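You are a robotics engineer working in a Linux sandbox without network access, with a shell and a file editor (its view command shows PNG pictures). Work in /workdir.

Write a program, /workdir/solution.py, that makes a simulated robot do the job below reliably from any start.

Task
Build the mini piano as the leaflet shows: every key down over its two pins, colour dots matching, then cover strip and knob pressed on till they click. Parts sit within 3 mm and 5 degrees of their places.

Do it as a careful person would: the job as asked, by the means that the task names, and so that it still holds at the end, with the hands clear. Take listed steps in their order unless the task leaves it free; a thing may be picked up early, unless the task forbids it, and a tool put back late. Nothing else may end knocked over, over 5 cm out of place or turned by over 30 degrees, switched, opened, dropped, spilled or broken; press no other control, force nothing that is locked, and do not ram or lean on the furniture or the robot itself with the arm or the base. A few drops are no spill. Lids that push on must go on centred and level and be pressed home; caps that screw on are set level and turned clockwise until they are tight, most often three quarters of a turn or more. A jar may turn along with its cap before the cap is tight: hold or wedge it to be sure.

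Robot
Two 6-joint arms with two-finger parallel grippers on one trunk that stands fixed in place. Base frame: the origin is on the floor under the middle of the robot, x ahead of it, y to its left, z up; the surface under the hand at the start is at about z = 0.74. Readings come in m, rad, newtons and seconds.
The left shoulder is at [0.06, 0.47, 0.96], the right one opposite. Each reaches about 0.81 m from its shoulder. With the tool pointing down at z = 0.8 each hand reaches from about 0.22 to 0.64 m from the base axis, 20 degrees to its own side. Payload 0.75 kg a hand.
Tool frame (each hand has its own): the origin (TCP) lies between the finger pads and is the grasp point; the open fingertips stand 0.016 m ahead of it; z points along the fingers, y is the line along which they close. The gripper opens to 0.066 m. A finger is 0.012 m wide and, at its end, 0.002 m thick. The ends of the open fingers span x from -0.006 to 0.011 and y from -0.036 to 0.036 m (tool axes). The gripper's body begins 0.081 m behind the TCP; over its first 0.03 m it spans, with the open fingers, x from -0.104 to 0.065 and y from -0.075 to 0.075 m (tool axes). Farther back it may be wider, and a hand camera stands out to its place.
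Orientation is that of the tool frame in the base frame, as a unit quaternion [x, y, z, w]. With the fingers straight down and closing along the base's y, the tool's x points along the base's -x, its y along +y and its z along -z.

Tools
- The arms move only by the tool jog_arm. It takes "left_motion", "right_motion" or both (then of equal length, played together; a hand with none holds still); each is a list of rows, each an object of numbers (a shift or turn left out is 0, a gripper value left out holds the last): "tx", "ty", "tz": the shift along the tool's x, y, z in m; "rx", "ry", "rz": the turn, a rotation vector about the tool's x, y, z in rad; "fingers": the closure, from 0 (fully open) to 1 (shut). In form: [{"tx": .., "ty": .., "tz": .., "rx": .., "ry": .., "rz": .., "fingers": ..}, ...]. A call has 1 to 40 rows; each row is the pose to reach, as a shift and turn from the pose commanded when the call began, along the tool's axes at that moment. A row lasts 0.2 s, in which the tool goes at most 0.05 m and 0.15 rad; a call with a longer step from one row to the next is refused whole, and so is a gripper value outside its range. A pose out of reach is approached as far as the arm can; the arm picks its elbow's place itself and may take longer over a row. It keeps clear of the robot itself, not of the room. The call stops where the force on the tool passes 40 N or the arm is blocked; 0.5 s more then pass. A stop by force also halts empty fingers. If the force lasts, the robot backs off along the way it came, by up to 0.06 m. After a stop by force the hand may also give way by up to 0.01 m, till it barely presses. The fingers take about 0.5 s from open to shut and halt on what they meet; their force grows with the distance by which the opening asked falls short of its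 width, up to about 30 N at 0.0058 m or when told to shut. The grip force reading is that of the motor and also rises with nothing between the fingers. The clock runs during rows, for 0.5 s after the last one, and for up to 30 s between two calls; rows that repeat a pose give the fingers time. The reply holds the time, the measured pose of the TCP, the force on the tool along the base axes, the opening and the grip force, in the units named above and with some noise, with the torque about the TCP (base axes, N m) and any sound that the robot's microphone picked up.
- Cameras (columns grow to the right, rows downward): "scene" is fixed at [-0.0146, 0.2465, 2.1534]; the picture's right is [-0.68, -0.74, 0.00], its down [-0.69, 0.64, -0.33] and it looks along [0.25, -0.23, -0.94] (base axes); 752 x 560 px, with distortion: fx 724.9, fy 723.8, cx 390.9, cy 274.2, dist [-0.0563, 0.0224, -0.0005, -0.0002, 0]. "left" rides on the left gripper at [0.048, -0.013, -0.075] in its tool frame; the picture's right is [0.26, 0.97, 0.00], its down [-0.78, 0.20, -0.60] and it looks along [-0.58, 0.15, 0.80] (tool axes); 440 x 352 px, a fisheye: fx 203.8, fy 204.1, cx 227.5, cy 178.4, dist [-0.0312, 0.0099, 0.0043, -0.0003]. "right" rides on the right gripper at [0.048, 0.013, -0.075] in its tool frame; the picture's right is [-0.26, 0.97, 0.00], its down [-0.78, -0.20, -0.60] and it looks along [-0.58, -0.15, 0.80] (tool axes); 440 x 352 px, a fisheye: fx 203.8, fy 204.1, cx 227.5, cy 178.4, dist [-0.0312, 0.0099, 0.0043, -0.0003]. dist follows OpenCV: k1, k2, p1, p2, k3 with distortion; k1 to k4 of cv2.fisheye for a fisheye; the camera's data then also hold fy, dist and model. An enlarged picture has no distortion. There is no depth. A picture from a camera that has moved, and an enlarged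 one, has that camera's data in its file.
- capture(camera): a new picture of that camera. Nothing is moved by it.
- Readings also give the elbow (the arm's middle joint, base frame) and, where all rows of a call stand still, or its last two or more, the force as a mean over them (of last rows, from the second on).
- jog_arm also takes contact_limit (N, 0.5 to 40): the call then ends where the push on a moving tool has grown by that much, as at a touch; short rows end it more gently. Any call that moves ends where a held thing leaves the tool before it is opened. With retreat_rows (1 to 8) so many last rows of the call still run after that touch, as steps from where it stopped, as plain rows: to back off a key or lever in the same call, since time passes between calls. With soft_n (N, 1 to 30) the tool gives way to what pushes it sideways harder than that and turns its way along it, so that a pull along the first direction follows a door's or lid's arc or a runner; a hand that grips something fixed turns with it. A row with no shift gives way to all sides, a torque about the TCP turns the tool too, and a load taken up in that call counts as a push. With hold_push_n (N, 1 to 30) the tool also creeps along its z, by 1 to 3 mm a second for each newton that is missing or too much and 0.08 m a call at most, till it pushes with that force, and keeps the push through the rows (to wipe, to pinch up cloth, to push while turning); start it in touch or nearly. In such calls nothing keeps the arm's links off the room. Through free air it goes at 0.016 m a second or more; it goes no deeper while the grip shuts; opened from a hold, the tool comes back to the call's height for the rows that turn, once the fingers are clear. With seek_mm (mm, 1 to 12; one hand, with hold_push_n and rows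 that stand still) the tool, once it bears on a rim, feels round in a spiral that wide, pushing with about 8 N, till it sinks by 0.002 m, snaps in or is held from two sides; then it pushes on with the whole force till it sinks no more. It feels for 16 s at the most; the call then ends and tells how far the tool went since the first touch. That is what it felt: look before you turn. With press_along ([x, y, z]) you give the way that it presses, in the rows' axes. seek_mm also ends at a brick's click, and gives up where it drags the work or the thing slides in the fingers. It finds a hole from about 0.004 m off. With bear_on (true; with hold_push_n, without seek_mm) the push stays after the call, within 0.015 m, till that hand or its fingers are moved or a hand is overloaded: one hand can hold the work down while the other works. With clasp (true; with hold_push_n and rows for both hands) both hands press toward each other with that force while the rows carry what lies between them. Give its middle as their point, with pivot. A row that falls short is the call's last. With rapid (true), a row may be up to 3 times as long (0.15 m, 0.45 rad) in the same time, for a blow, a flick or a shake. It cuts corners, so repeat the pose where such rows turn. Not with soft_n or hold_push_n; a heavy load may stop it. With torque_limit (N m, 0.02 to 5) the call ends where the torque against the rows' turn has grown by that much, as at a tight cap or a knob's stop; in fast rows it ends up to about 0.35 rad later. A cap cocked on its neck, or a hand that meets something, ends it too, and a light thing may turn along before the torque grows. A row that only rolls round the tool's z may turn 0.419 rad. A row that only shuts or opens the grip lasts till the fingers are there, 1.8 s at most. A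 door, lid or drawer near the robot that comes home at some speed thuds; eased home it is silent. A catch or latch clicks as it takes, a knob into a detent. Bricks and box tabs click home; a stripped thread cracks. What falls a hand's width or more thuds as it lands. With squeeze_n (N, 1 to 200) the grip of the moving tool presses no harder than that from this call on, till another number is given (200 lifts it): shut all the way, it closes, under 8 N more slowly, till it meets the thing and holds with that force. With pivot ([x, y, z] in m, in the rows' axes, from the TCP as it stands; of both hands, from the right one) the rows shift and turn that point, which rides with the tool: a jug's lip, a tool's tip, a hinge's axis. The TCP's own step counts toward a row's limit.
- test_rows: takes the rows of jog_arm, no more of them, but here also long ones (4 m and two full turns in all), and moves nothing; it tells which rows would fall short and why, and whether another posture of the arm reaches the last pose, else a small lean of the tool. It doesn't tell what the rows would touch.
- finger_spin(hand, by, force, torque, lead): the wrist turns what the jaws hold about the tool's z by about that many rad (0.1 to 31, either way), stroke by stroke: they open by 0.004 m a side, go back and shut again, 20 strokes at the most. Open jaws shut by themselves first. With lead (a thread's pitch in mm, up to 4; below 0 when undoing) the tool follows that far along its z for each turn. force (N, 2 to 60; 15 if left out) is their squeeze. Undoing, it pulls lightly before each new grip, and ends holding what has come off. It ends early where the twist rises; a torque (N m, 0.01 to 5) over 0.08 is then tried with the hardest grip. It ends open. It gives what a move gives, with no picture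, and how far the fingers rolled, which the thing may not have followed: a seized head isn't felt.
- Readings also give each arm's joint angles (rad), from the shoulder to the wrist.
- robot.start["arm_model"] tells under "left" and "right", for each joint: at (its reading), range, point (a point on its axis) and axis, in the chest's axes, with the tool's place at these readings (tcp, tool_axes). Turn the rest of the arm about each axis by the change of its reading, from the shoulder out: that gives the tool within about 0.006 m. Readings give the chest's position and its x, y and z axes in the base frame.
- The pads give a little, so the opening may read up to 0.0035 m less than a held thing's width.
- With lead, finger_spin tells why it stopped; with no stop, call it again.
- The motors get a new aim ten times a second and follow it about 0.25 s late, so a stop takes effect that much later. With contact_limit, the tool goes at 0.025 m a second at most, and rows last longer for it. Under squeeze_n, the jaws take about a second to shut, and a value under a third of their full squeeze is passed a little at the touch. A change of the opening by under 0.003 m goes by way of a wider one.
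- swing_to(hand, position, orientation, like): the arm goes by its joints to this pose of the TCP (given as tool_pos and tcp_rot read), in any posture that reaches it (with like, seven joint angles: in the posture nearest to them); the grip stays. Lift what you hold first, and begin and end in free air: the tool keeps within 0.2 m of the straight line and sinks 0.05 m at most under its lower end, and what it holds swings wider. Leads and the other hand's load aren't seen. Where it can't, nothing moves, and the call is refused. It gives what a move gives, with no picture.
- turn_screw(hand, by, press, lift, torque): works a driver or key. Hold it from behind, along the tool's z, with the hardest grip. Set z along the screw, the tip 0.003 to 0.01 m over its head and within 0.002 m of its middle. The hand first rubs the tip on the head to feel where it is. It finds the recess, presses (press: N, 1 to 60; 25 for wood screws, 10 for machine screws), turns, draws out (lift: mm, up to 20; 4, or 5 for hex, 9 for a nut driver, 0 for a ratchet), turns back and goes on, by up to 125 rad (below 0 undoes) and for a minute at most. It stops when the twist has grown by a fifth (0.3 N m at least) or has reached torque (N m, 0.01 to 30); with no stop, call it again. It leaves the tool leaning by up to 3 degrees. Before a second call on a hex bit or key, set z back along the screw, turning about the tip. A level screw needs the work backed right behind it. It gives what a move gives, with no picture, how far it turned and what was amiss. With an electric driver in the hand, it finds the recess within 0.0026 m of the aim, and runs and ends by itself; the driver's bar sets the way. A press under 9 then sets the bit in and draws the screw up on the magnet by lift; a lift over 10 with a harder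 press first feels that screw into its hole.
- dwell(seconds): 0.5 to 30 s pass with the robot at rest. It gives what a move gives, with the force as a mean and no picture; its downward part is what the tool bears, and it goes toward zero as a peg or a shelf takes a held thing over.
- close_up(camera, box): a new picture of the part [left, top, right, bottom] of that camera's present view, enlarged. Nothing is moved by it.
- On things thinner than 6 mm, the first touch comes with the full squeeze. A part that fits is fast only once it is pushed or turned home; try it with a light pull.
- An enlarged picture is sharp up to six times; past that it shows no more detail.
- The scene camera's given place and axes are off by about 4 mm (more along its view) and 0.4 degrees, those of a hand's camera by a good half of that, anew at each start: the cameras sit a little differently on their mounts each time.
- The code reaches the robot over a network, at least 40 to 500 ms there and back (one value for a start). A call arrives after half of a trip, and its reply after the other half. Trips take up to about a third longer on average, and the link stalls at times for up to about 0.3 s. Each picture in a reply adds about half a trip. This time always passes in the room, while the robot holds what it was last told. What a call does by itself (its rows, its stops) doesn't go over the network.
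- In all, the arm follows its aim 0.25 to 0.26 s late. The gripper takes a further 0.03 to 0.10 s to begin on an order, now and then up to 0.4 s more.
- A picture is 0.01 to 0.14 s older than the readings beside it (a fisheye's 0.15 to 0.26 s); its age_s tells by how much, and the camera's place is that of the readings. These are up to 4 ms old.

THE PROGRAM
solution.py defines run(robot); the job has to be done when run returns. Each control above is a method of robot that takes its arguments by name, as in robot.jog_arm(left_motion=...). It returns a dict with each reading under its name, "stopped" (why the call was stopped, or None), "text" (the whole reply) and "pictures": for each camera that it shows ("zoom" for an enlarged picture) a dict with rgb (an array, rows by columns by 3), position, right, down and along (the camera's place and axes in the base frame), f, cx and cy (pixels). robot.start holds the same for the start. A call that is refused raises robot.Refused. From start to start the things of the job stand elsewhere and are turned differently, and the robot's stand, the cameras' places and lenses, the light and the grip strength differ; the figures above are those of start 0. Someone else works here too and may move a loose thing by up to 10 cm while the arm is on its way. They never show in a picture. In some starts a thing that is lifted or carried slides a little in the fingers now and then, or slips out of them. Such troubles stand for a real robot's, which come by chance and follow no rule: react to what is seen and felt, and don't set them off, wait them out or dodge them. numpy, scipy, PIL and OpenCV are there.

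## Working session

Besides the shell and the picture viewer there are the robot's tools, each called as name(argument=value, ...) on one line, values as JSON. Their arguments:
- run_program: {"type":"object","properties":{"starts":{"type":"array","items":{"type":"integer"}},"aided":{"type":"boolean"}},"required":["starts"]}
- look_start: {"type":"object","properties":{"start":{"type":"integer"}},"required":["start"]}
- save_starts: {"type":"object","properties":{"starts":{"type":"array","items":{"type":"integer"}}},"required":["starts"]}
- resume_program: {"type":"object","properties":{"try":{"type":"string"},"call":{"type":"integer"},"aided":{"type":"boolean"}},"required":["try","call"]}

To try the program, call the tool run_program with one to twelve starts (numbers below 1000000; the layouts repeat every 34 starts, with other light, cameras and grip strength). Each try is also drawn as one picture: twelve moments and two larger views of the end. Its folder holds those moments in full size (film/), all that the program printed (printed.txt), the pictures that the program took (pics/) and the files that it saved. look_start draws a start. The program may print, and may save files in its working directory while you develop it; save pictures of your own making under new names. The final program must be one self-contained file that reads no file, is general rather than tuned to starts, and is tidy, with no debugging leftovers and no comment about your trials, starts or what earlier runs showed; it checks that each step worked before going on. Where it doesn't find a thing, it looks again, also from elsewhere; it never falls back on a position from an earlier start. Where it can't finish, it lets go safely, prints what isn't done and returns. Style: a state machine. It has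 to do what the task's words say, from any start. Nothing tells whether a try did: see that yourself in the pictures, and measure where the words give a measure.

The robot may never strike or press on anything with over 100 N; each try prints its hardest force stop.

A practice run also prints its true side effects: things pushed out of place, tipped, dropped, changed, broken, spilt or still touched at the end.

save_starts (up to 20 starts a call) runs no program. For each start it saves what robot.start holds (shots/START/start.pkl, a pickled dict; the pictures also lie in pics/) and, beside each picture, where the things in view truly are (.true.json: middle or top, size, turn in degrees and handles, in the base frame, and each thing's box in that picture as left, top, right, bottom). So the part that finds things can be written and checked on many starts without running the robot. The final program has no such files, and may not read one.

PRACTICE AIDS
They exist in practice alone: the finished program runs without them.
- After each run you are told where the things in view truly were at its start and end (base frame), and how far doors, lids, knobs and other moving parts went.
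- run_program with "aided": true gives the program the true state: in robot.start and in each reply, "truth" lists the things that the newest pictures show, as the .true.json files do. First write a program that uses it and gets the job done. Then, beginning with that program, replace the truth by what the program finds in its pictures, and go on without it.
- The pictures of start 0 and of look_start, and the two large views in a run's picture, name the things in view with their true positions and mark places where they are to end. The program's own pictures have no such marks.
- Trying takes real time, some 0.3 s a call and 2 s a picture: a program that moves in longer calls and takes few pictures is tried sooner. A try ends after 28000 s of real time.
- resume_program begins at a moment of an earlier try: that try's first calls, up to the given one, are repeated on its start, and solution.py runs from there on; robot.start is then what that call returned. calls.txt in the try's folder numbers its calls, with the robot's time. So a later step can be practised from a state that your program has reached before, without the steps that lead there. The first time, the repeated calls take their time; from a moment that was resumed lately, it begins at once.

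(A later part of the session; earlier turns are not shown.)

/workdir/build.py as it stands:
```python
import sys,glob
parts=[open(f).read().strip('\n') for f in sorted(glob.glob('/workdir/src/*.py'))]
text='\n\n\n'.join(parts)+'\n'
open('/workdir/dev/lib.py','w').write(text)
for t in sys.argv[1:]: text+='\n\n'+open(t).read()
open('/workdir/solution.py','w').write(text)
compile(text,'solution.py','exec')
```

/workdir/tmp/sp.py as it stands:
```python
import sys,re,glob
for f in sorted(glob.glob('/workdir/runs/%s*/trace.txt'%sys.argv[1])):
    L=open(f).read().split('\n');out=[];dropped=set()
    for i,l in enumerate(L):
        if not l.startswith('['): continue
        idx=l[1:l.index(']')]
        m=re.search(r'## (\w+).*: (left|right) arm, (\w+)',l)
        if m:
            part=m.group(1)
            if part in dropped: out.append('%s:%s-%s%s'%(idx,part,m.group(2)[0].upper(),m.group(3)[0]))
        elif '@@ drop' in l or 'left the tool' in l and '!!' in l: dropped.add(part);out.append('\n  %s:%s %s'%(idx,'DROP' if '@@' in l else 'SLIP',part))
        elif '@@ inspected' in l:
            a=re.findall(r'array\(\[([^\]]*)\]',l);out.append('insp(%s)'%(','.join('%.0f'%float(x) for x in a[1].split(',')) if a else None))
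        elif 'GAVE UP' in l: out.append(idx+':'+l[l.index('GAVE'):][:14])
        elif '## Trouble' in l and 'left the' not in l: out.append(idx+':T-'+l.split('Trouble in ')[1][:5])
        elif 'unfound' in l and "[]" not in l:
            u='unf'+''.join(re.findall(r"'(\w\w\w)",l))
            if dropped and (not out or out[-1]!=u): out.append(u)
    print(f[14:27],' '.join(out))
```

run_program(starts=[208,209,210,211,212,213,214,215])

```text
start 208: the program ran to its end; ended at 1912 s after 908 calls; force stops 0; side effects: none; picture: runs/032_start208/film.png
truly, at the start (base frame, m): red-dot piano key middle [0.378, 0.11, 0.748], turned -91.0 degrees; orange-dot piano key middle [0.525, -0.488, 0.748], turned -89.0 degrees; yellow-dot piano key middle [0.601, 0.184, 0.748], turned 97.0 degrees; green-dot piano key middle [0.367, 0.181, 0.748], turned -75.0 degrees; teal-dot piano key middle [0.559, -0.331, 0.748], turned -99.0 degrees; blue-dot piano key middle [0.43, 0.041, 0.748], turned -100.0 degrees; purple-dot piano key middle [0.604, 0.115, 0.748], turned -109.0 degrees; pink-dot piano key middle [0.31, -0.352, 0.748], turned 170.0 degrees; black piano key middle [0.386, 0.265, 0.753], turned -87.0 degrees; black piano key middle [0.622, -0.103, 0.753], turned -172.0 degrees; black piano key middle [0.6, 0.289, 0.753], turned -81.0 degrees; black piano key middle [0.378, -0.544, 0.753], turned -104.0 degrees; black piano key middle [0.42, -0.336, 0.753], turned -8.0 degrees; cover strip middle [0.318, -0.122, 0.749], turned -95.0 degrees; volume knob middle [0.663, -0.242, 0.749], turned -80.0 degrees; piano frame middle [0.463, -0.132, 0.768], turned -90.0 degrees
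truly, at the end (base frame, m): red-dot piano key middle [0.465, -0.065, 0.768], turned -89.0 degrees; orange-dot piano key middle [0.465, -0.088, 0.768], turned -89.0 degrees; yellow-dot piano key middle [0.465, -0.112, 0.768], turned -90.0 degrees; green-dot piano key middle [0.465, -0.135, 0.768], turned -90.0 degrees; teal-dot piano key middle [0.465, -0.158, 0.768], turned -90.0 degrees; blue-dot piano key middle [0.466, -0.182, 0.768], turned -89.0 degrees; purple-dot piano key middle [0.599, 0.099, 0.751], turned -5.0 degrees; pink-dot piano key middle [0.466, -0.229, 0.768], turned -90.0 degrees; black piano key middle [0.485, -0.102, 0.773], turned -90.0 degrees; black piano key middle [0.486, -0.144, 0.773], turned -89.0 degrees; black piano key middle [0.485, -0.074, 0.773], turned -89.0 degrees; black piano key middle [0.486, -0.197, 0.773], turned -89.0 degrees; black piano key middle [0.486, -0.17, 0.773], turned -90.0 degrees; cover strip middle [0.525, -0.146, 0.787], turned 91.0 degrees; volume knob middle [0.43, -0.028, 0.795], turned -103.0 degrees; brown mailer right front ear middle [0.322, 0.51, 0.741], turned to -0.0 degrees (shut 90.0, open 0.0)
truly, parts that move: brown mailer right front ear turns from 90 (shut) to 0 (open) degrees: -0 at the start, -0 to -0 on the way, -0 at the end
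GAVE UP purple key
The piano is built.
t 1912 cpu 193 calls 908 mem 398

start 209: the program ran to its end; ended at 1540 s after 859 calls; force stops 0; side effects: keybed cover on the floor; picture: runs/032_start209/film.png
truly, at the start (base frame, m): red-dot piano key middle [0.379, 0.022, 0.748], turned -88.0 degrees; orange-dot piano key middle [0.567, -0.415, 0.748], turned -105.0 degrees; yellow-dot piano key middle [0.592, 0.11, 0.748], turned 88.0 degrees; green-dot piano key middle [0.342, 0.153, 0.748], turned -98.0 degrees; teal-dot piano key middle [0.37, -0.609, 0.748], turned 146.0 degrees; blue-dot piano key middle [0.363, -0.044, 0.748], turned -109.0 degrees; purple-dot piano key middle [0.548, -0.036, 0.748], turned -67.0 degrees; pink-dot piano key middle [0.381, -0.466, 0.748], turned -73.0 degrees; black piano key middle [0.338, 0.08, 0.753], turned -66.0 degrees; black piano key middle [0.623, 0.155, 0.753], turned 87.0 degrees; black piano key middle [0.657, 0.051, 0.753], turned -88.0 degrees; black piano key middle [0.589, -0.509, 0.753], turned -90.0 degrees; black piano key middle [0.582, -0.194, 0.753], turned 15.0 degrees; cover strip middle [0.31, -0.305, 0.749], turned -94.0 degrees; volume knob middle [0.433, -0.403, 0.749], turned 171.0 degrees; piano frame middle [0.463, -0.232, 0.768], turned -90.0 degrees
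truly, at the end (base frame, m): red-dot piano key middle [0.464, -0.165, 0.768], turned -90.0 degrees; orange-dot piano key middle [0.464, -0.188, 0.768], turned -90.0 degrees; yellow-dot piano key middle [0.464, -0.212, 0.768], turned -90.0 degrees; green-dot piano key middle [0.464, -0.235, 0.768], turned -90.0 degrees; teal-dot piano key middle [0.464, -0.259, 0.768], turned -90.0 degrees; blue-dot piano key middle [0.464, -0.282, 0.768], turned -90.0 degrees; purple-dot piano key middle [0.464, -0.306, 0.768], turned -90.0 degrees; pink-dot piano key middle [0.464, -0.33, 0.768], turned -90.0 degrees; black piano key middle [0.484, -0.202, 0.773], turned -89.0 degrees; black piano key middle [0.484, -0.174, 0.773], turned -90.0 degrees; black piano key middle [0.485, -0.244, 0.773], turned -90.0 degrees; black piano key middle [0.484, -0.297, 0.773], turned -90.0 degrees; black piano key middle [0.484, -0.27, 0.773], turned -90.0 degrees; cover strip middle [0.111, -0.377, 0.009], turned -115.0 degrees; volume knob middle [0.359, -0.369, 0.751], turned -62.0 degrees; brown mailer front wall middle [0.321, 0.52, 0.741], turned to -0.0 degrees (shut 90.0, open 0.0)
truly, parts that move: brown mailer front wall turns from 90 (shut) to 0 (open) degrees: -0 at the start, -0 to -0 on the way, -0 at the end; brown mailer right front ear turns from 90 (shut) to 0 (open) degrees: -0 at the start, -0 to -0 on the way, -0 at the end; brown mailer right outer wall turns from 90 (shut) to 0 (open) degrees: -0 at the start, -0 to -0 on the way, -0 at the end; brown mailer right inner wall turns from 90 (shut) to 0 (open) degrees: 0 at the start, 0 to 0 on the way, 0 at the end
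Trouble in line_up: the right arm was stopped: stopped in row 4 (right hand): the held thing left the tool; th
GAVE UP cover strip
GAVE UP knob
The piano is built.
t 1540 cpu 142 calls 859 mem 405

start 210: the program ran to its end; ended at 2513 s after 1328 calls; force stops 0; side effects: none; picture: runs/032_start210/film.png
truly, at the start (base frame, m): red-dot piano key middle [0.368, 0.049, 0.748], turned -97.0 degrees; orange-dot piano key middle [0.465, -0.529, 0.748], turned 179.0 degrees; yellow-dot piano key middle [0.641, 0.116, 0.748], turned -19.0 degrees; green-dot piano key middle [0.339, 0.165, 0.748], turned -106.0 degrees; teal-dot piano key middle [0.34, -0.444, 0.748], turned -93.0 degrees; blue-dot piano key middle [0.361, -0.018, 0.748], turned -85.0 degrees; purple-dot piano key middle [0.552, 0.008, 0.748], turned -94.0 degrees; pink-dot piano key middle [0.475, -0.369, 0.748], turned -65.0 degrees; black piano key middle [0.519, 0.136, 0.753], turned -117.0 degrees; black piano key middle [0.595, -0.132, 0.753], turned 24.0 degrees; black piano key middle [0.492, 0.232, 0.753], turned 26.0 degrees; black piano key middle [0.342, -0.546, 0.753], turned -143.0 degrees; black piano key middle [0.571, -0.355, 0.753], turned 180.0 degrees; cover strip middle [0.33, -0.248, 0.749], turned -94.0 degrees; volume knob middle [0.52, -0.446, 0.749], turned 28.0 degrees; piano frame middle [0.463, -0.182, 0.768], turned -90.0 degrees
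truly, at the end (base frame, m): red-dot piano key middle [0.464, -0.114, 0.768], turned -90.0 degrees; orange-dot piano key middle [0.464, -0.138, 0.768], turned -90.0 degrees; yellow-dot piano key middle [0.464, -0.161, 0.768], turned -90.0 degrees; green-dot piano key middle [0.464, -0.185, 0.768], turned -90.0 degrees; teal-dot piano key middle [0.464, -0.208, 0.768], turned -90.0 degrees; blue-dot piano key middle [0.464, -0.232, 0.768], turned -90.0 degrees; purple-dot piano key middle [0.464, -0.255, 0.768], turned -90.0 degrees; pink-dot piano key middle [0.465, -0.279, 0.768], turned -90.0 degrees; black piano key middle [0.485, -0.152, 0.773], turned -90.0 degrees; black piano key middle [0.485, -0.193, 0.773], turned -90.0 degrees; black piano key middle [0.485, -0.124, 0.773], turned -90.0 degrees; black piano key middle [0.485, -0.247, 0.773], turned -90.0 degrees; black piano key middle [0.485, -0.22, 0.773], turned -90.0 degrees; cover strip middle [0.593, -0.3, 0.749], turned 90.0 degrees; volume knob middle [0.52, -0.448, 0.749], turned 28.0 degrees; brown mailer right inner wall middle [0.415, 0.363, 0.741], turned to 0.0 degrees (shut 90.0, open 0.0)
truly, parts that move: brown mailer right front ear turns from 90 (shut) to 0 (open) degrees: -0 at the start, -0 to -0 on the way, -0 at the end; brown mailer right inner wall turns from 90 (shut) to 0 (open) degrees: 0 at the start, 0 to 0 on the way, 0 at the end; brown mailer front wall turns from 90 (shut) to 0 (open) degrees: -0 at the start, -0 to -0 on the way, -0 at the end; brown mailer right outer wall turns from 90 (shut) to 0 (open) degrees: -0 at the start, -0 to -0 on the way, -0 at the end
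Trouble in grasp: the left arm was stopped: stopped in row 4 (left hand): the held thing left the tool; the co
Trouble in grasp: the right arm was stopped: stopped in row 11 (right hand): the held thing left the tool; the
Trouble in press: the cover strip does not click
Trouble in lower: the cover strip does not go over its pins
Trouble in press: the cover strip does not click
Trouble in press: the cover strip does not click
Trouble in press: the cover strip does not click
Trouble in press: the cover strip does not click
Trouble in press: the cover strip does not click
Trouble in lower: the cover strip does not go over its pins
Trouble in lower: the cover strip does not go over its pins
Not fitted: cover strip, knob.
t 2513 cpu 198 calls 1328 mem 385

start 211: the program ran to its end; ended at 1845 s after 861 calls; force stops 0; side effects: none; picture: runs/032_start211/film.png
truly, at the start (base frame, m): red-dot piano key middle [0.339, 0.16, 0.748], turned -90.0 degrees; orange-dot piano key middle [0.621, -0.418, 0.748], turned -95.0 degrees; yellow-dot piano key middle [0.639, 0.242, 0.748], turned 87.0 degrees; green-dot piano key middle [0.336, 0.255, 0.748], turned -155.0 degrees; teal-dot piano key middle [0.46, -0.358, 0.748], turned -94.0 degrees; blue-dot piano key middle [0.359, 0.1, 0.748], turned -81.0 degrees; purple-dot piano key middle [0.447, 0.306, 0.748], turned -22.0 degrees; pink-dot piano key middle [0.375, -0.48, 0.748], turned 42.0 degrees; black piano key middle [0.667, 0.199, 0.753], turned -94.0 degrees; black piano key middle [0.516, 0.134, 0.753], turned 115.0 degrees; black piano key middle [0.588, -0.026, 0.753], turned -155.0 degrees; black piano key middle [0.367, -0.281, 0.753], turned 70.0 degrees; black piano key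 middle [0.484, -0.302, 0.753], turned 77.0 degrees; cover strip middle [0.309, -0.1, 0.749], turned -82.0 degrees; volume knob middle [0.621, -0.18, 0.749], turned 91.0 degrees; piano frame middle [0.463, -0.082, 0.768], turned -90.0 degrees
truly, at the end (base frame, m): red-dot piano key middle [0.463, -0.014, 0.768], turned -90.0 degrees; orange-dot piano key middle [0.463, -0.037, 0.768], turned -90.0 degrees; yellow-dot piano key middle [0.464, -0.061, 0.768], turned -90.0 degrees; green-dot piano key middle [0.463, -0.084, 0.768], turned -90.0 degrees; teal-dot piano key middle [0.463, -0.108, 0.768], turned -90.0 degrees; blue-dot piano key middle [0.464, -0.131, 0.768], turned -90.0 degrees; purple-dot piano key middle [0.464, -0.155, 0.768], turned -90.0 degrees; pink-dot piano key middle [0.463, -0.179, 0.768], turned -90.0 degrees; black piano key middle [0.484, -0.023, 0.773], turned -90.0 degrees; black piano key middle [0.484, -0.051, 0.773], turned -90.0 degrees; black piano key middle [0.484, -0.092, 0.773], turned -90.0 degrees; black piano key middle [0.484, -0.119, 0.773], turned -90.0 degrees; black piano key middle [0.484, -0.146, 0.773], turned -90.0 degrees; cover strip middle [0.523, -0.096, 0.787], turned 90.0 degrees; volume knob middle [0.43, 0.023, 0.795], turned 6.0 degrees; brown mailer right front ear middle [0.322, 0.56, 0.741], turned to -0.0 degrees (shut 90.0, open 0.0)
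truly, parts that move: brown mailer right front ear turns from 90 (shut) to 0 (open) degrees: -0 at the start, -0 to -0 on the way, -0 at the end
Trouble in grasp: the left arm was stopped: stopped in row 10 (left hand): the held thing left the tool; the c
Trouble in grasp: the yellow key is not under the hand
Trouble in lower: the knob does not go over its pins
The piano is built.
t 1845 cpu 98 calls 861 mem 396

start 212: the program ran to its end; ended at 2215 s after 1329 calls; force stops 0; side effects: none; picture: runs/032_start212/film.png
truly, at the start (base frame, m): red-dot piano key middle [0.347, 0.065, 0.748], turned -90.0 degrees; orange-dot piano key middle [0.578, -0.393, 0.748], turned 62.0 degrees; yellow-dot piano key middle [0.466, 0.209, 0.748], turned -176.0 degrees; green-dot piano key middle [0.352, 0.169, 0.748], turned -75.0 degrees; teal-dot piano key middle [0.424, -0.458, 0.748], turned -60.0 degrees; blue-dot piano key middle [0.411, -0.003, 0.748], turned -90.0 degrees; purple-dot piano key middle [0.556, 0.069, 0.748], turned -89.0 degrees; pink-dot piano key middle [0.374, -0.344, 0.748], turned -88.0 degrees; black piano key middle [0.382, 0.104, 0.753], turned -91.0 degrees; black piano key middle [0.582, -0.017, 0.753], turned -101.0 degrees; black piano key middle [0.566, 0.179, 0.753], turned -53.0 degrees; black piano key middle [0.622, -0.533, 0.753], turned -163.0 degrees; black piano key middle [0.612, -0.131, 0.753], turned 27.0 degrees; cover strip middle [0.308, -0.146, 0.749], turned 97.0 degrees; volume knob middle [0.348, -0.553, 0.749], turned 140.0 degrees; piano frame middle [0.463, -0.182, 0.768], turned -90.0 degrees
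truly, at the end (base frame, m): red-dot piano key middle [0.465, -0.111, 0.768], turned -91.0 degrees; orange-dot piano key middle [0.464, -0.134, 0.768], turned -91.0 degrees; yellow-dot piano key middle [0.463, -0.158, 0.768], turned -91.0 degrees; green-dot piano key middle [0.463, -0.182, 0.768], turned -91.0 degrees; teal-dot piano key middle [0.463, -0.205, 0.768], turned -91.0 degrees; blue-dot piano key middle [0.462, -0.228, 0.768], turned -91.0 degrees; purple-dot piano key middle [0.462, -0.252, 0.768], turned -91.0 degrees; pink-dot piano key middle [0.462, -0.275, 0.768], turned -91.0 degrees; black piano key middle [0.485, -0.149, 0.773], turned -91.0 degrees; black piano key middle [0.484, -0.19, 0.773], turned -91.0 degrees; black piano key middle [0.485, -0.121, 0.773], turned -91.0 degrees; black piano key middle [0.483, -0.244, 0.773], turned -91.0 degrees; black piano key middle [0.483, -0.217, 0.773], turned -91.0 degrees; cover strip middle [0.609, -0.307, 0.749], turned -105.0 degrees; volume knob middle [0.432, -0.074, 0.795], turned 101.0 degrees; brown mailer right front ear middle [0.322, 0.46, 0.741], turned to -0.0 degrees (shut 90.0, open 0.0)
truly, parts that move: brown mailer right front ear turns from 90 (shut) to 0 (open) degrees: -0 at the start, -0 to -0 on the way, -0 at the end; brown mailer front wall turns from 90 (shut) to 0 (open) degrees: -0 at the start, -0 to -0 on the way, -0 at the end; brown mailer right outer wall turns from 90 (shut) to 0 (open) degrees: -0 at the start, -0 to -0 on the way, -0 at the end; brown mailer right wall top turns from 90 (shut) to 0 (open) degrees: 0 at the start, 0 to 0 on the way, 0 at the end
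Trouble in grasp: the right arm was stopped: stopped in row 11 (right hand): the held thing left the tool; the
Trouble in grasp: the right arm was stopped: stopped in row 1 (right hand): the held thing left the tool; the 
Trouble in lower: the cover strip does not go over its pins
Trouble in press: the cover strip does not click
Trouble in press: the cover strip does not click
Trouble in lower: the cover strip does not go over its pins
Trouble in lower: the cover strip does not go over its pins
Trouble in press: the cover strip does not click
Trouble in press: the cover strip does not click
Trouble in lower: the cover strip does not go over its pins
GAVE UP cover strip
The piano is built.
t 2215 cpu 217 calls 1329 mem 415

start 213: the program ran to its end; ended at 1551 s after 853 calls; force stops 0; side effects: none; picture: runs/032_start213/film.png
truly, at the start (base frame, m): red-dot piano key middle [0.508, 0.359, 0.748], turned 95.0 degrees; orange-dot piano key middle [0.633, -0.229, 0.748], turned 29.0 degrees; yellow-dot piano key middle [0.593, 0.256, 0.748], turned -110.0 degrees; green-dot piano key middle [0.365, 0.274, 0.748], turned -104.0 degrees; teal-dot piano key middle [0.491, -0.448, 0.748], turned -142.0 degrees; blue-dot piano key middle [0.427, 0.08, 0.748], turned -95.0 degrees; purple-dot piano key middle [0.543, 0.138, 0.748], turned -91.0 degrees; pink-dot piano key middle [0.336, -0.246, 0.748], turned -87.0 degrees; black piano key middle [0.393, 0.159, 0.753], turned 109.0 degrees; black piano key middle [0.606, 0.041, 0.753], turned -74.0 degrees; black piano key middle [0.556, 0.18, 0.753], turned -80.0 degrees; black piano key middle [0.527, -0.277, 0.753], turned -159.0 degrees; black piano key middle [0.662, -0.359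, 0.753], turned 119.0 degrees; cover strip middle [0.303, -0.051, 0.749], turned -92.0 degrees; volume knob middle [0.618, -0.125, 0.749], turned 172.0 degrees; piano frame middle [0.463, -0.082, 0.768], turned -90.0 degrees
truly, at the end (base frame, m): red-dot piano key middle [0.463, -0.015, 0.768], turned -89.0 degrees; orange-dot piano key middle [0.463, -0.038, 0.768], turned -89.0 degrees; yellow-dot piano key middle [0.464, -0.062, 0.768], turned -89.0 degrees; green-dot piano key middle [0.464, -0.085, 0.768], turned -89.0 degrees; teal-dot piano key middle [0.464, -0.109, 0.768], turned -90.0 degrees; blue-dot piano key middle [0.465, -0.133, 0.768], turned -89.0 degrees; purple-dot piano key middle [0.465, -0.156, 0.768], turned -89.0 degrees; pink-dot piano key middle [0.465, -0.179, 0.768], turned -89.0 degrees; black piano key middle [0.484, -0.052, 0.773], turned -90.0 degrees; black piano key middle [0.485, -0.093, 0.773], turned -89.0 degrees; black piano key middle [0.483, -0.024, 0.773], turned -89.0 degrees; black piano key middle [0.485, -0.12, 0.773], turned -89.0 degrees; black piano key middle [0.486, -0.147, 0.773], turned -89.0 degrees; cover strip middle [0.523, -0.096, 0.787], turned 91.0 degrees; volume knob middle [0.429, 0.021, 0.795], turned 172.0 degrees; brown mailer right front ear middle [0.322, 0.56, 0.741], turned to -0.0 degrees (shut 90.0, open 0.0)
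truly, parts that move: brown mailer right front ear turns from 90 (shut) to 0 (open) degrees: -0 at the start, -0 to -0 on the way, -0 at the end
Trouble in grasp: the black key is not under the hand
Trouble in grasp: the red key is not under the hand
The piano is built.
t 1551 cpu 101 calls 853 mem 400

start 214: the program ran to its end; ended at 2037 s after 1048 calls; force stops 0; side effects: none; picture: runs/032_start214/film.png
truly, at the start (base frame, m): red-dot piano key middle [0.298, 0.159, 0.748], turned -93.0 degrees; orange-dot piano key middle [0.434, -0.386, 0.748], turned 19.0 degrees; yellow-dot piano key middle [0.664, 0.302, 0.748], turned -125.0 degrees; green-dot piano key middle [0.372, 0.279, 0.748], turned -105.0 degrees; teal-dot piano key middle [0.256, -0.182, 0.748], turned 23.0 degrees; blue-dot piano key middle [0.309, 0.094, 0.748], turned -94.0 degrees; purple-dot piano key middle [0.482, 0.143, 0.748], turned -90.0 degrees; pink-dot piano key middle [0.302, -0.381, 0.748], turned -57.0 degrees; black piano key middle [0.308, 0.21, 0.753], turned -98.0 degrees; black piano key middle [0.45, 0.107, 0.753], turned -88.0 degrees; black piano key middle [0.508, 0.261, 0.753], turned 49.0 degrees; black piano key middle [0.373, -0.261, 0.753], turned 101.0 degrees; black piano key middle [0.624, -0.391, 0.753], turned -72.0 degrees; cover strip middle [0.564, -0.16, 0.749], turned 88.0 degrees; volume knob middle [0.552, -0.33, 0.749], turned -15.0 degrees; piano frame middle [0.413, -0.082, 0.768], turned -90.0 degrees
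truly, at the end (base frame, m): red-dot piano key middle [0.413, -0.013, 0.768], turned -90.0 degrees; orange-dot piano key middle [0.414, -0.037, 0.768], turned -89.0 degrees; yellow-dot piano key middle [0.414, -0.06, 0.768], turned -90.0 degrees; green-dot piano key middle [0.414, -0.084, 0.768], turned -90.0 degrees; teal-dot piano key middle [0.414, -0.108, 0.768], turned -90.0 degrees; blue-dot piano key middle [0.414, -0.131, 0.768], turned -90.0 degrees; purple-dot piano key middle [0.414, -0.154, 0.768], turned -89.0 degrees; pink-dot piano key middle [0.415, -0.178, 0.768], turned -89.0 degrees; black piano key middle [0.434, -0.051, 0.773], turned -89.0 degrees; black piano key middle [0.434, -0.093, 0.773], turned -90.0 degrees; black piano key middle [0.434, -0.023, 0.773], turned -90.0 degrees; black piano key middle [0.434, -0.119, 0.773], turned -89.0 degrees; black piano key middle [0.435, -0.146, 0.773], turned -90.0 degrees; cover strip middle [0.473, -0.095, 0.787], turned 90.0 degrees; volume knob middle [0.38, 0.023, 0.795], turned 53.0 degrees; brown mailer right wall top middle [0.365, 0.503, 0.741], turned to 0.0 degrees (shut 90.0, open 0.0)
truly, parts that move: brown mailer right inner wall turns from 90 (shut) to 0 (open) degrees: 0 at the start, 0 to 0 on the way, 0 at the end; brown mailer right wall top turns from 90 (shut) to 0 (open) degrees: 0 at the start, 0 to 0 on the way, 0 at the end
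Trouble in grasp: the fingers missed the black key
Trouble in line_up: the right arm was stopped: stopped in row 4 (right hand): the held thing left the tool; th
Trouble in grasp: the right arm was stopped: stopped in row 11 (right hand): the held thing left the tool; the
Trouble in grasp: the fingers do not get down round the blue key
Trouble in grasp: the fingers do not get down round the blue key
The piano is built.
t 2036 cpu 145 calls 1048 mem 541

start 215: the program ran to its end; ended at 1252 s after 679 calls; force stops 0; side effects: none; picture: runs/032_start215/film.png
truly, at the start (base frame, m): red-dot piano key middle [0.29, 0.007, 0.748], turned -88.0 degrees; orange-dot piano key middle [0.511, -0.503, 0.748], turned -72.0 degrees; yellow-dot piano key middle [0.575, 0.087, 0.748], turned -81.0 degrees; green-dot piano key middle [0.332, 0.13, 0.748], turned -65.0 degrees; teal-dot piano key middle [0.473, -0.602, 0.748], turned 98.0 degrees; blue-dot piano key middle [0.373, -0.068, 0.748], turned -83.0 degrees; purple-dot piano key middle [0.491, -0.004, 0.748], turned -73.0 degrees; pink-dot piano key middle [0.31, -0.573, 0.748], turned 84.0 degrees; black piano key middle [0.308, 0.057, 0.753], turned -76.0 degrees; black piano key middle [0.522, -0.066, 0.753], turned -90.0 degrees; black piano key middle [0.516, 0.177, 0.753], turned 126.0 degrees; black piano key middle [0.366, -0.483, 0.753], turned -42.0 degrees; black piano key middle [0.521, -0.425, 0.753], turned 65.0 degrees; cover strip middle [0.246, -0.306, 0.749], turned -87.0 degrees; volume knob middle [0.404, -0.405, 0.749], turned -76.0 degrees; piano frame middle [0.413, -0.232, 0.768], turned -90.0 degrees
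truly, at the end (base frame, m): red-dot piano key middle [0.413, -0.165, 0.768], turned -90.0 degrees; orange-dot piano key middle [0.414, -0.189, 0.768], turned -90.0 degrees; yellow-dot piano key middle [0.413, -0.212, 0.768], turned -90.0 degrees; green-dot piano key middle [0.413, -0.235, 0.768], turned -90.0 degrees; teal-dot piano key middle [0.414, -0.259, 0.768], turned -90.0 degrees; blue-dot piano key middle [0.414, -0.282, 0.768], turned -90.0 degrees; purple-dot piano key middle [0.414, -0.306, 0.768], turned -90.0 degrees; pink-dot piano key middle [0.414, -0.329, 0.768], turned -90.0 degrees; black piano key middle [0.434, -0.202, 0.773], turned -91.0 degrees; black piano key middle [0.434, -0.244, 0.773], turned -90.0 degrees; black piano key middle [0.434, -0.174, 0.773], turned -90.0 degrees; black piano key middle [0.434, -0.297, 0.773], turned -90.0 degrees; black piano key middle [0.434, -0.27, 0.773], turned -90.0 degrees; cover strip middle [0.473, -0.247, 0.787], turned -90.0 degrees; volume knob middle [0.38, -0.128, 0.795], turned 105.0 degrees; brown mailer front wall middle [0.271, 0.52, 0.741], turned to -0.0 degrees (shut 90.0, open 0.0)
truly, parts that move: brown mailer front wall turns from 90 (shut) to 0 (open) degrees: -0 at the start, -0 to -0 on the way, -0 at the end
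Trouble in grasp: the right arm was stopped: out of reach
Trouble in grasp: the right arm was stopped: out of reach
The piano is built.
t 1252 cpu 98 calls 679 mem 390
```

```bash
cd /workdir; python3 build.py tails/dev.py; python3 tmp/sp.py 032 | cut -c1-420
```

```text
032_start208/ 
  257:DROP orange unfora insp(0,0,10) 277:orange-Rs 
  351:DROP red insp(0,-10,0) 367:red-Lr 385:red-Rr 405:red-Rs 
  535:DROP blue insp(0,0,10) 
  559:DROP pink insp(0,0,10) 568:pink-Rs unfpin insp(0,0,10) 575:pink-Rs 669:blue-Lr 687:blue-Rs 
  755:DROP purple unfpur insp(-1,-10,-0) unfpur insp(-0,10,0) 823:GAVE UP purple 
  841:DROP cover insp(0,0,10) 850:cover-Rs
032_start209/ 
  275:DROP orange insp(0,0,10) 284:orange-Rr 301:orange-Rs 
  312:SLIP orange insp(-0,10,0) 326:orange-Rr 343:orange-Rr 358:orange-Rr 376:orange-Rr 395:orange-Rs 
  457:DROP yellow insp(-1,-10,-0) 470:yellow-Lr 472:yellow-Lr 491:yellow-Lr 510:yellow-Lr 529:yellow-Rs 
  622:DROP purple insp(0,0,10) 631:purple-Rs 
  707:DROP green insp(0,0,10) 716:green-Lr 733:green-Rs 
  770:DROP cover unfcov insp(-0,-0,10) unfcov 820:GAVE UP cover  
  835:DROP knob insp(10,-0,0) insp(10,-0,0) 857:GAVE UP knob
032_start210/ 
  246:DROP black insp(1,-10,0) 258:black-Rr 279:black-Rr 296:black-Rr 316:black-Rs 
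  401:SLIP yellow insp(0,0,10) 411:yellow-Lr 428:yellow-Rs 
  519:DROP pink insp(0,-10,0) 532:pink-Rr 549:pink-Rr 566:pink-Rr 585:pink-Rs 
  638:DROP green unfgre insp(0,0,-10) 665:green-Lr 683:green-Lr 700:green-Lr 723:green-Rs 
  813:DROP cover insp(0,0,10) 822:cover-Rs 
  831:SLIP cover insp(0,0,10) 841:cover-Rs 903:T-press 913:cover-Rs 972:T-lower 981:cover-Rs 1011:T-press 1020:cover-Rs 1054:T-press 1063:cover-Rs 1099:T-press 1108:cover-Rs 1146:T-press 1155:cover-Rs 1181:T-press 1190:cover-Rs 1249:T-lower 1258:cover-Rs 1317:T-lower 1326:cover-Rs
032_start211/ 
  244:DROP red insp(0,0,-10) 293:red-Lr 311:red-Lr 332:red-Lr 356:red-Ls 
  364:SLIP red insp(0,0,10) 374:red-Ls 415:T-grasp insp(0,0,10) 
  569:DROP pink insp(0,0,10) 580:pink-Rs 
  622:DROP green insp(0,0,10) 631:green-Lr 650:green-Rs 823:T-lower
032_start212/ 
  415:DROP blue insp(0,0,10) 424:blue-Rs 
  469:DROP pink insp(0,0,10) 478:pink-Rs 
  514:DROP green unfgre insp(0,0,-10) 557:green-Lr 576:green-Lr 595:green-Rs 
  604:SLIP green insp(-1,10,-0) 618:green-Lr 636:green-Rr 658:green-Rs 
  705:DROP purple insp(-1,-10,-0) 718:purple-Lr 737:purple-Lr 755:purple-Lr 777:purple-Rs 
  814:DROP cover insp(0,0,10) 825:cover-Rs 828:cover-Rs 
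  835:SLIP cover insp(0,0,10) 845:cover-Rs 906:T-lower 916:cover-Rs 953:T-press 962:cover-Rs 991:T-press 1000:cover-Rs 1063:T-lower 1072:cover-Rs 1133:T-lower 1142:cover-Rs 1144:cover-Rs 1171:T-press 1180:cover-Rs 1209:T-press 1218:cover-Rs 1281:T-lower insp(0,0,10) 1296:GAVE UP cover 
032_start213/ 177:T-grasp insp(0,0,10) 
  249:DROP red insp(0,0,10) 258:red-Ls 262:T-grasp insp(0,0,10) 270:red-Ls 
  337:DROP orange insp(0,0,10) 346:orange-Rs 
  579:DROP blue insp(0,0,-10) 595:blue-Lr 612:blue-Lr 632:blue-Rs 
  686:DROP purple insp(-1,-10,-0) 699:purple-Lr 716:purple-Lr 735:purple-Lr 754:purple-Rs
032_start214/ 
  45:DROP black insp(0,10,0) 65:black-Rs 91:black-Rs 115:black-Lr 123:T-grasp insp(0,10,0) 131:black-Lr 148:black-Lr 169:black-Rs 202:black-Ls 229:black-Lr 249:black-Rs 
  314:DROP orange insp(0,0,10) 323:orange-Rs 
  368:DROP yellow insp(0,10,0) 381:yellow-Lr 400:yellow-Lr 417:yellow-Lr 442:yellow-Rs 
  453:SLIP yellow insp(0,10,0) 467:yellow-Rr 488:yellow-Rr 506:yellow-Lr 532:yellow-Rs 
  541:SLIP yellow insp(0,0,10) 551:yellow-Rs 632:T-grasp insp(0,0,10) 656:T-grasp insp(0,0,10) 
  678:DROP blue insp(0,0,-10) 
  743:DROP green insp(0,0,10) 755:green-Lr 773:green-Rs 815:blue-Lr 835:blue-Lr 852:blue-Lr 876:blue-Rs 
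  918:DROP purple insp(0,0,10) 927:purple-Lr 944:purple-Rs
032_start215/ 
  244:DROP orange unfora insp(0,0,-10) 268:orange-Rr 285:orange-Rr 302:orange-Rr 322:orange-Rs 
  526:DROP blue insp(0,0,10) 535:blue-Rs 568:T-grasp insp(0,0,10) 582:T-grasp insp(0,0,10) 
  613:DROP cover insp(0,0,10) 622:cover-Rs
```

```bash
cd /workdir; ls; wc -l src/*.py; diff -r src src_run031 && echo same
```

```text
build.py
dev
pics
runs
shots
solution.py
src
src_ctx11
src_ctx3
src_ctx5
src_ctx6
src_ctx8
src_run021
src_run023
src_run025
src_run027
src_run028
src_run029
src_run031
start0
tails
tmp
   119 src/10_math.py
    41 src/20_camera.py
   215 src/30_shapes.py
   179 src/35_parts.py
   162 src/40_tracker.py
   129 src/45_finder.py
   256 src/50_arm.py
   120 src/55_bench.py
   199 src/60_planner.py
   207 src/65_survey.py
    41 src/70_moves.py
   524 src/80_builder.py
  2192 total
same
```

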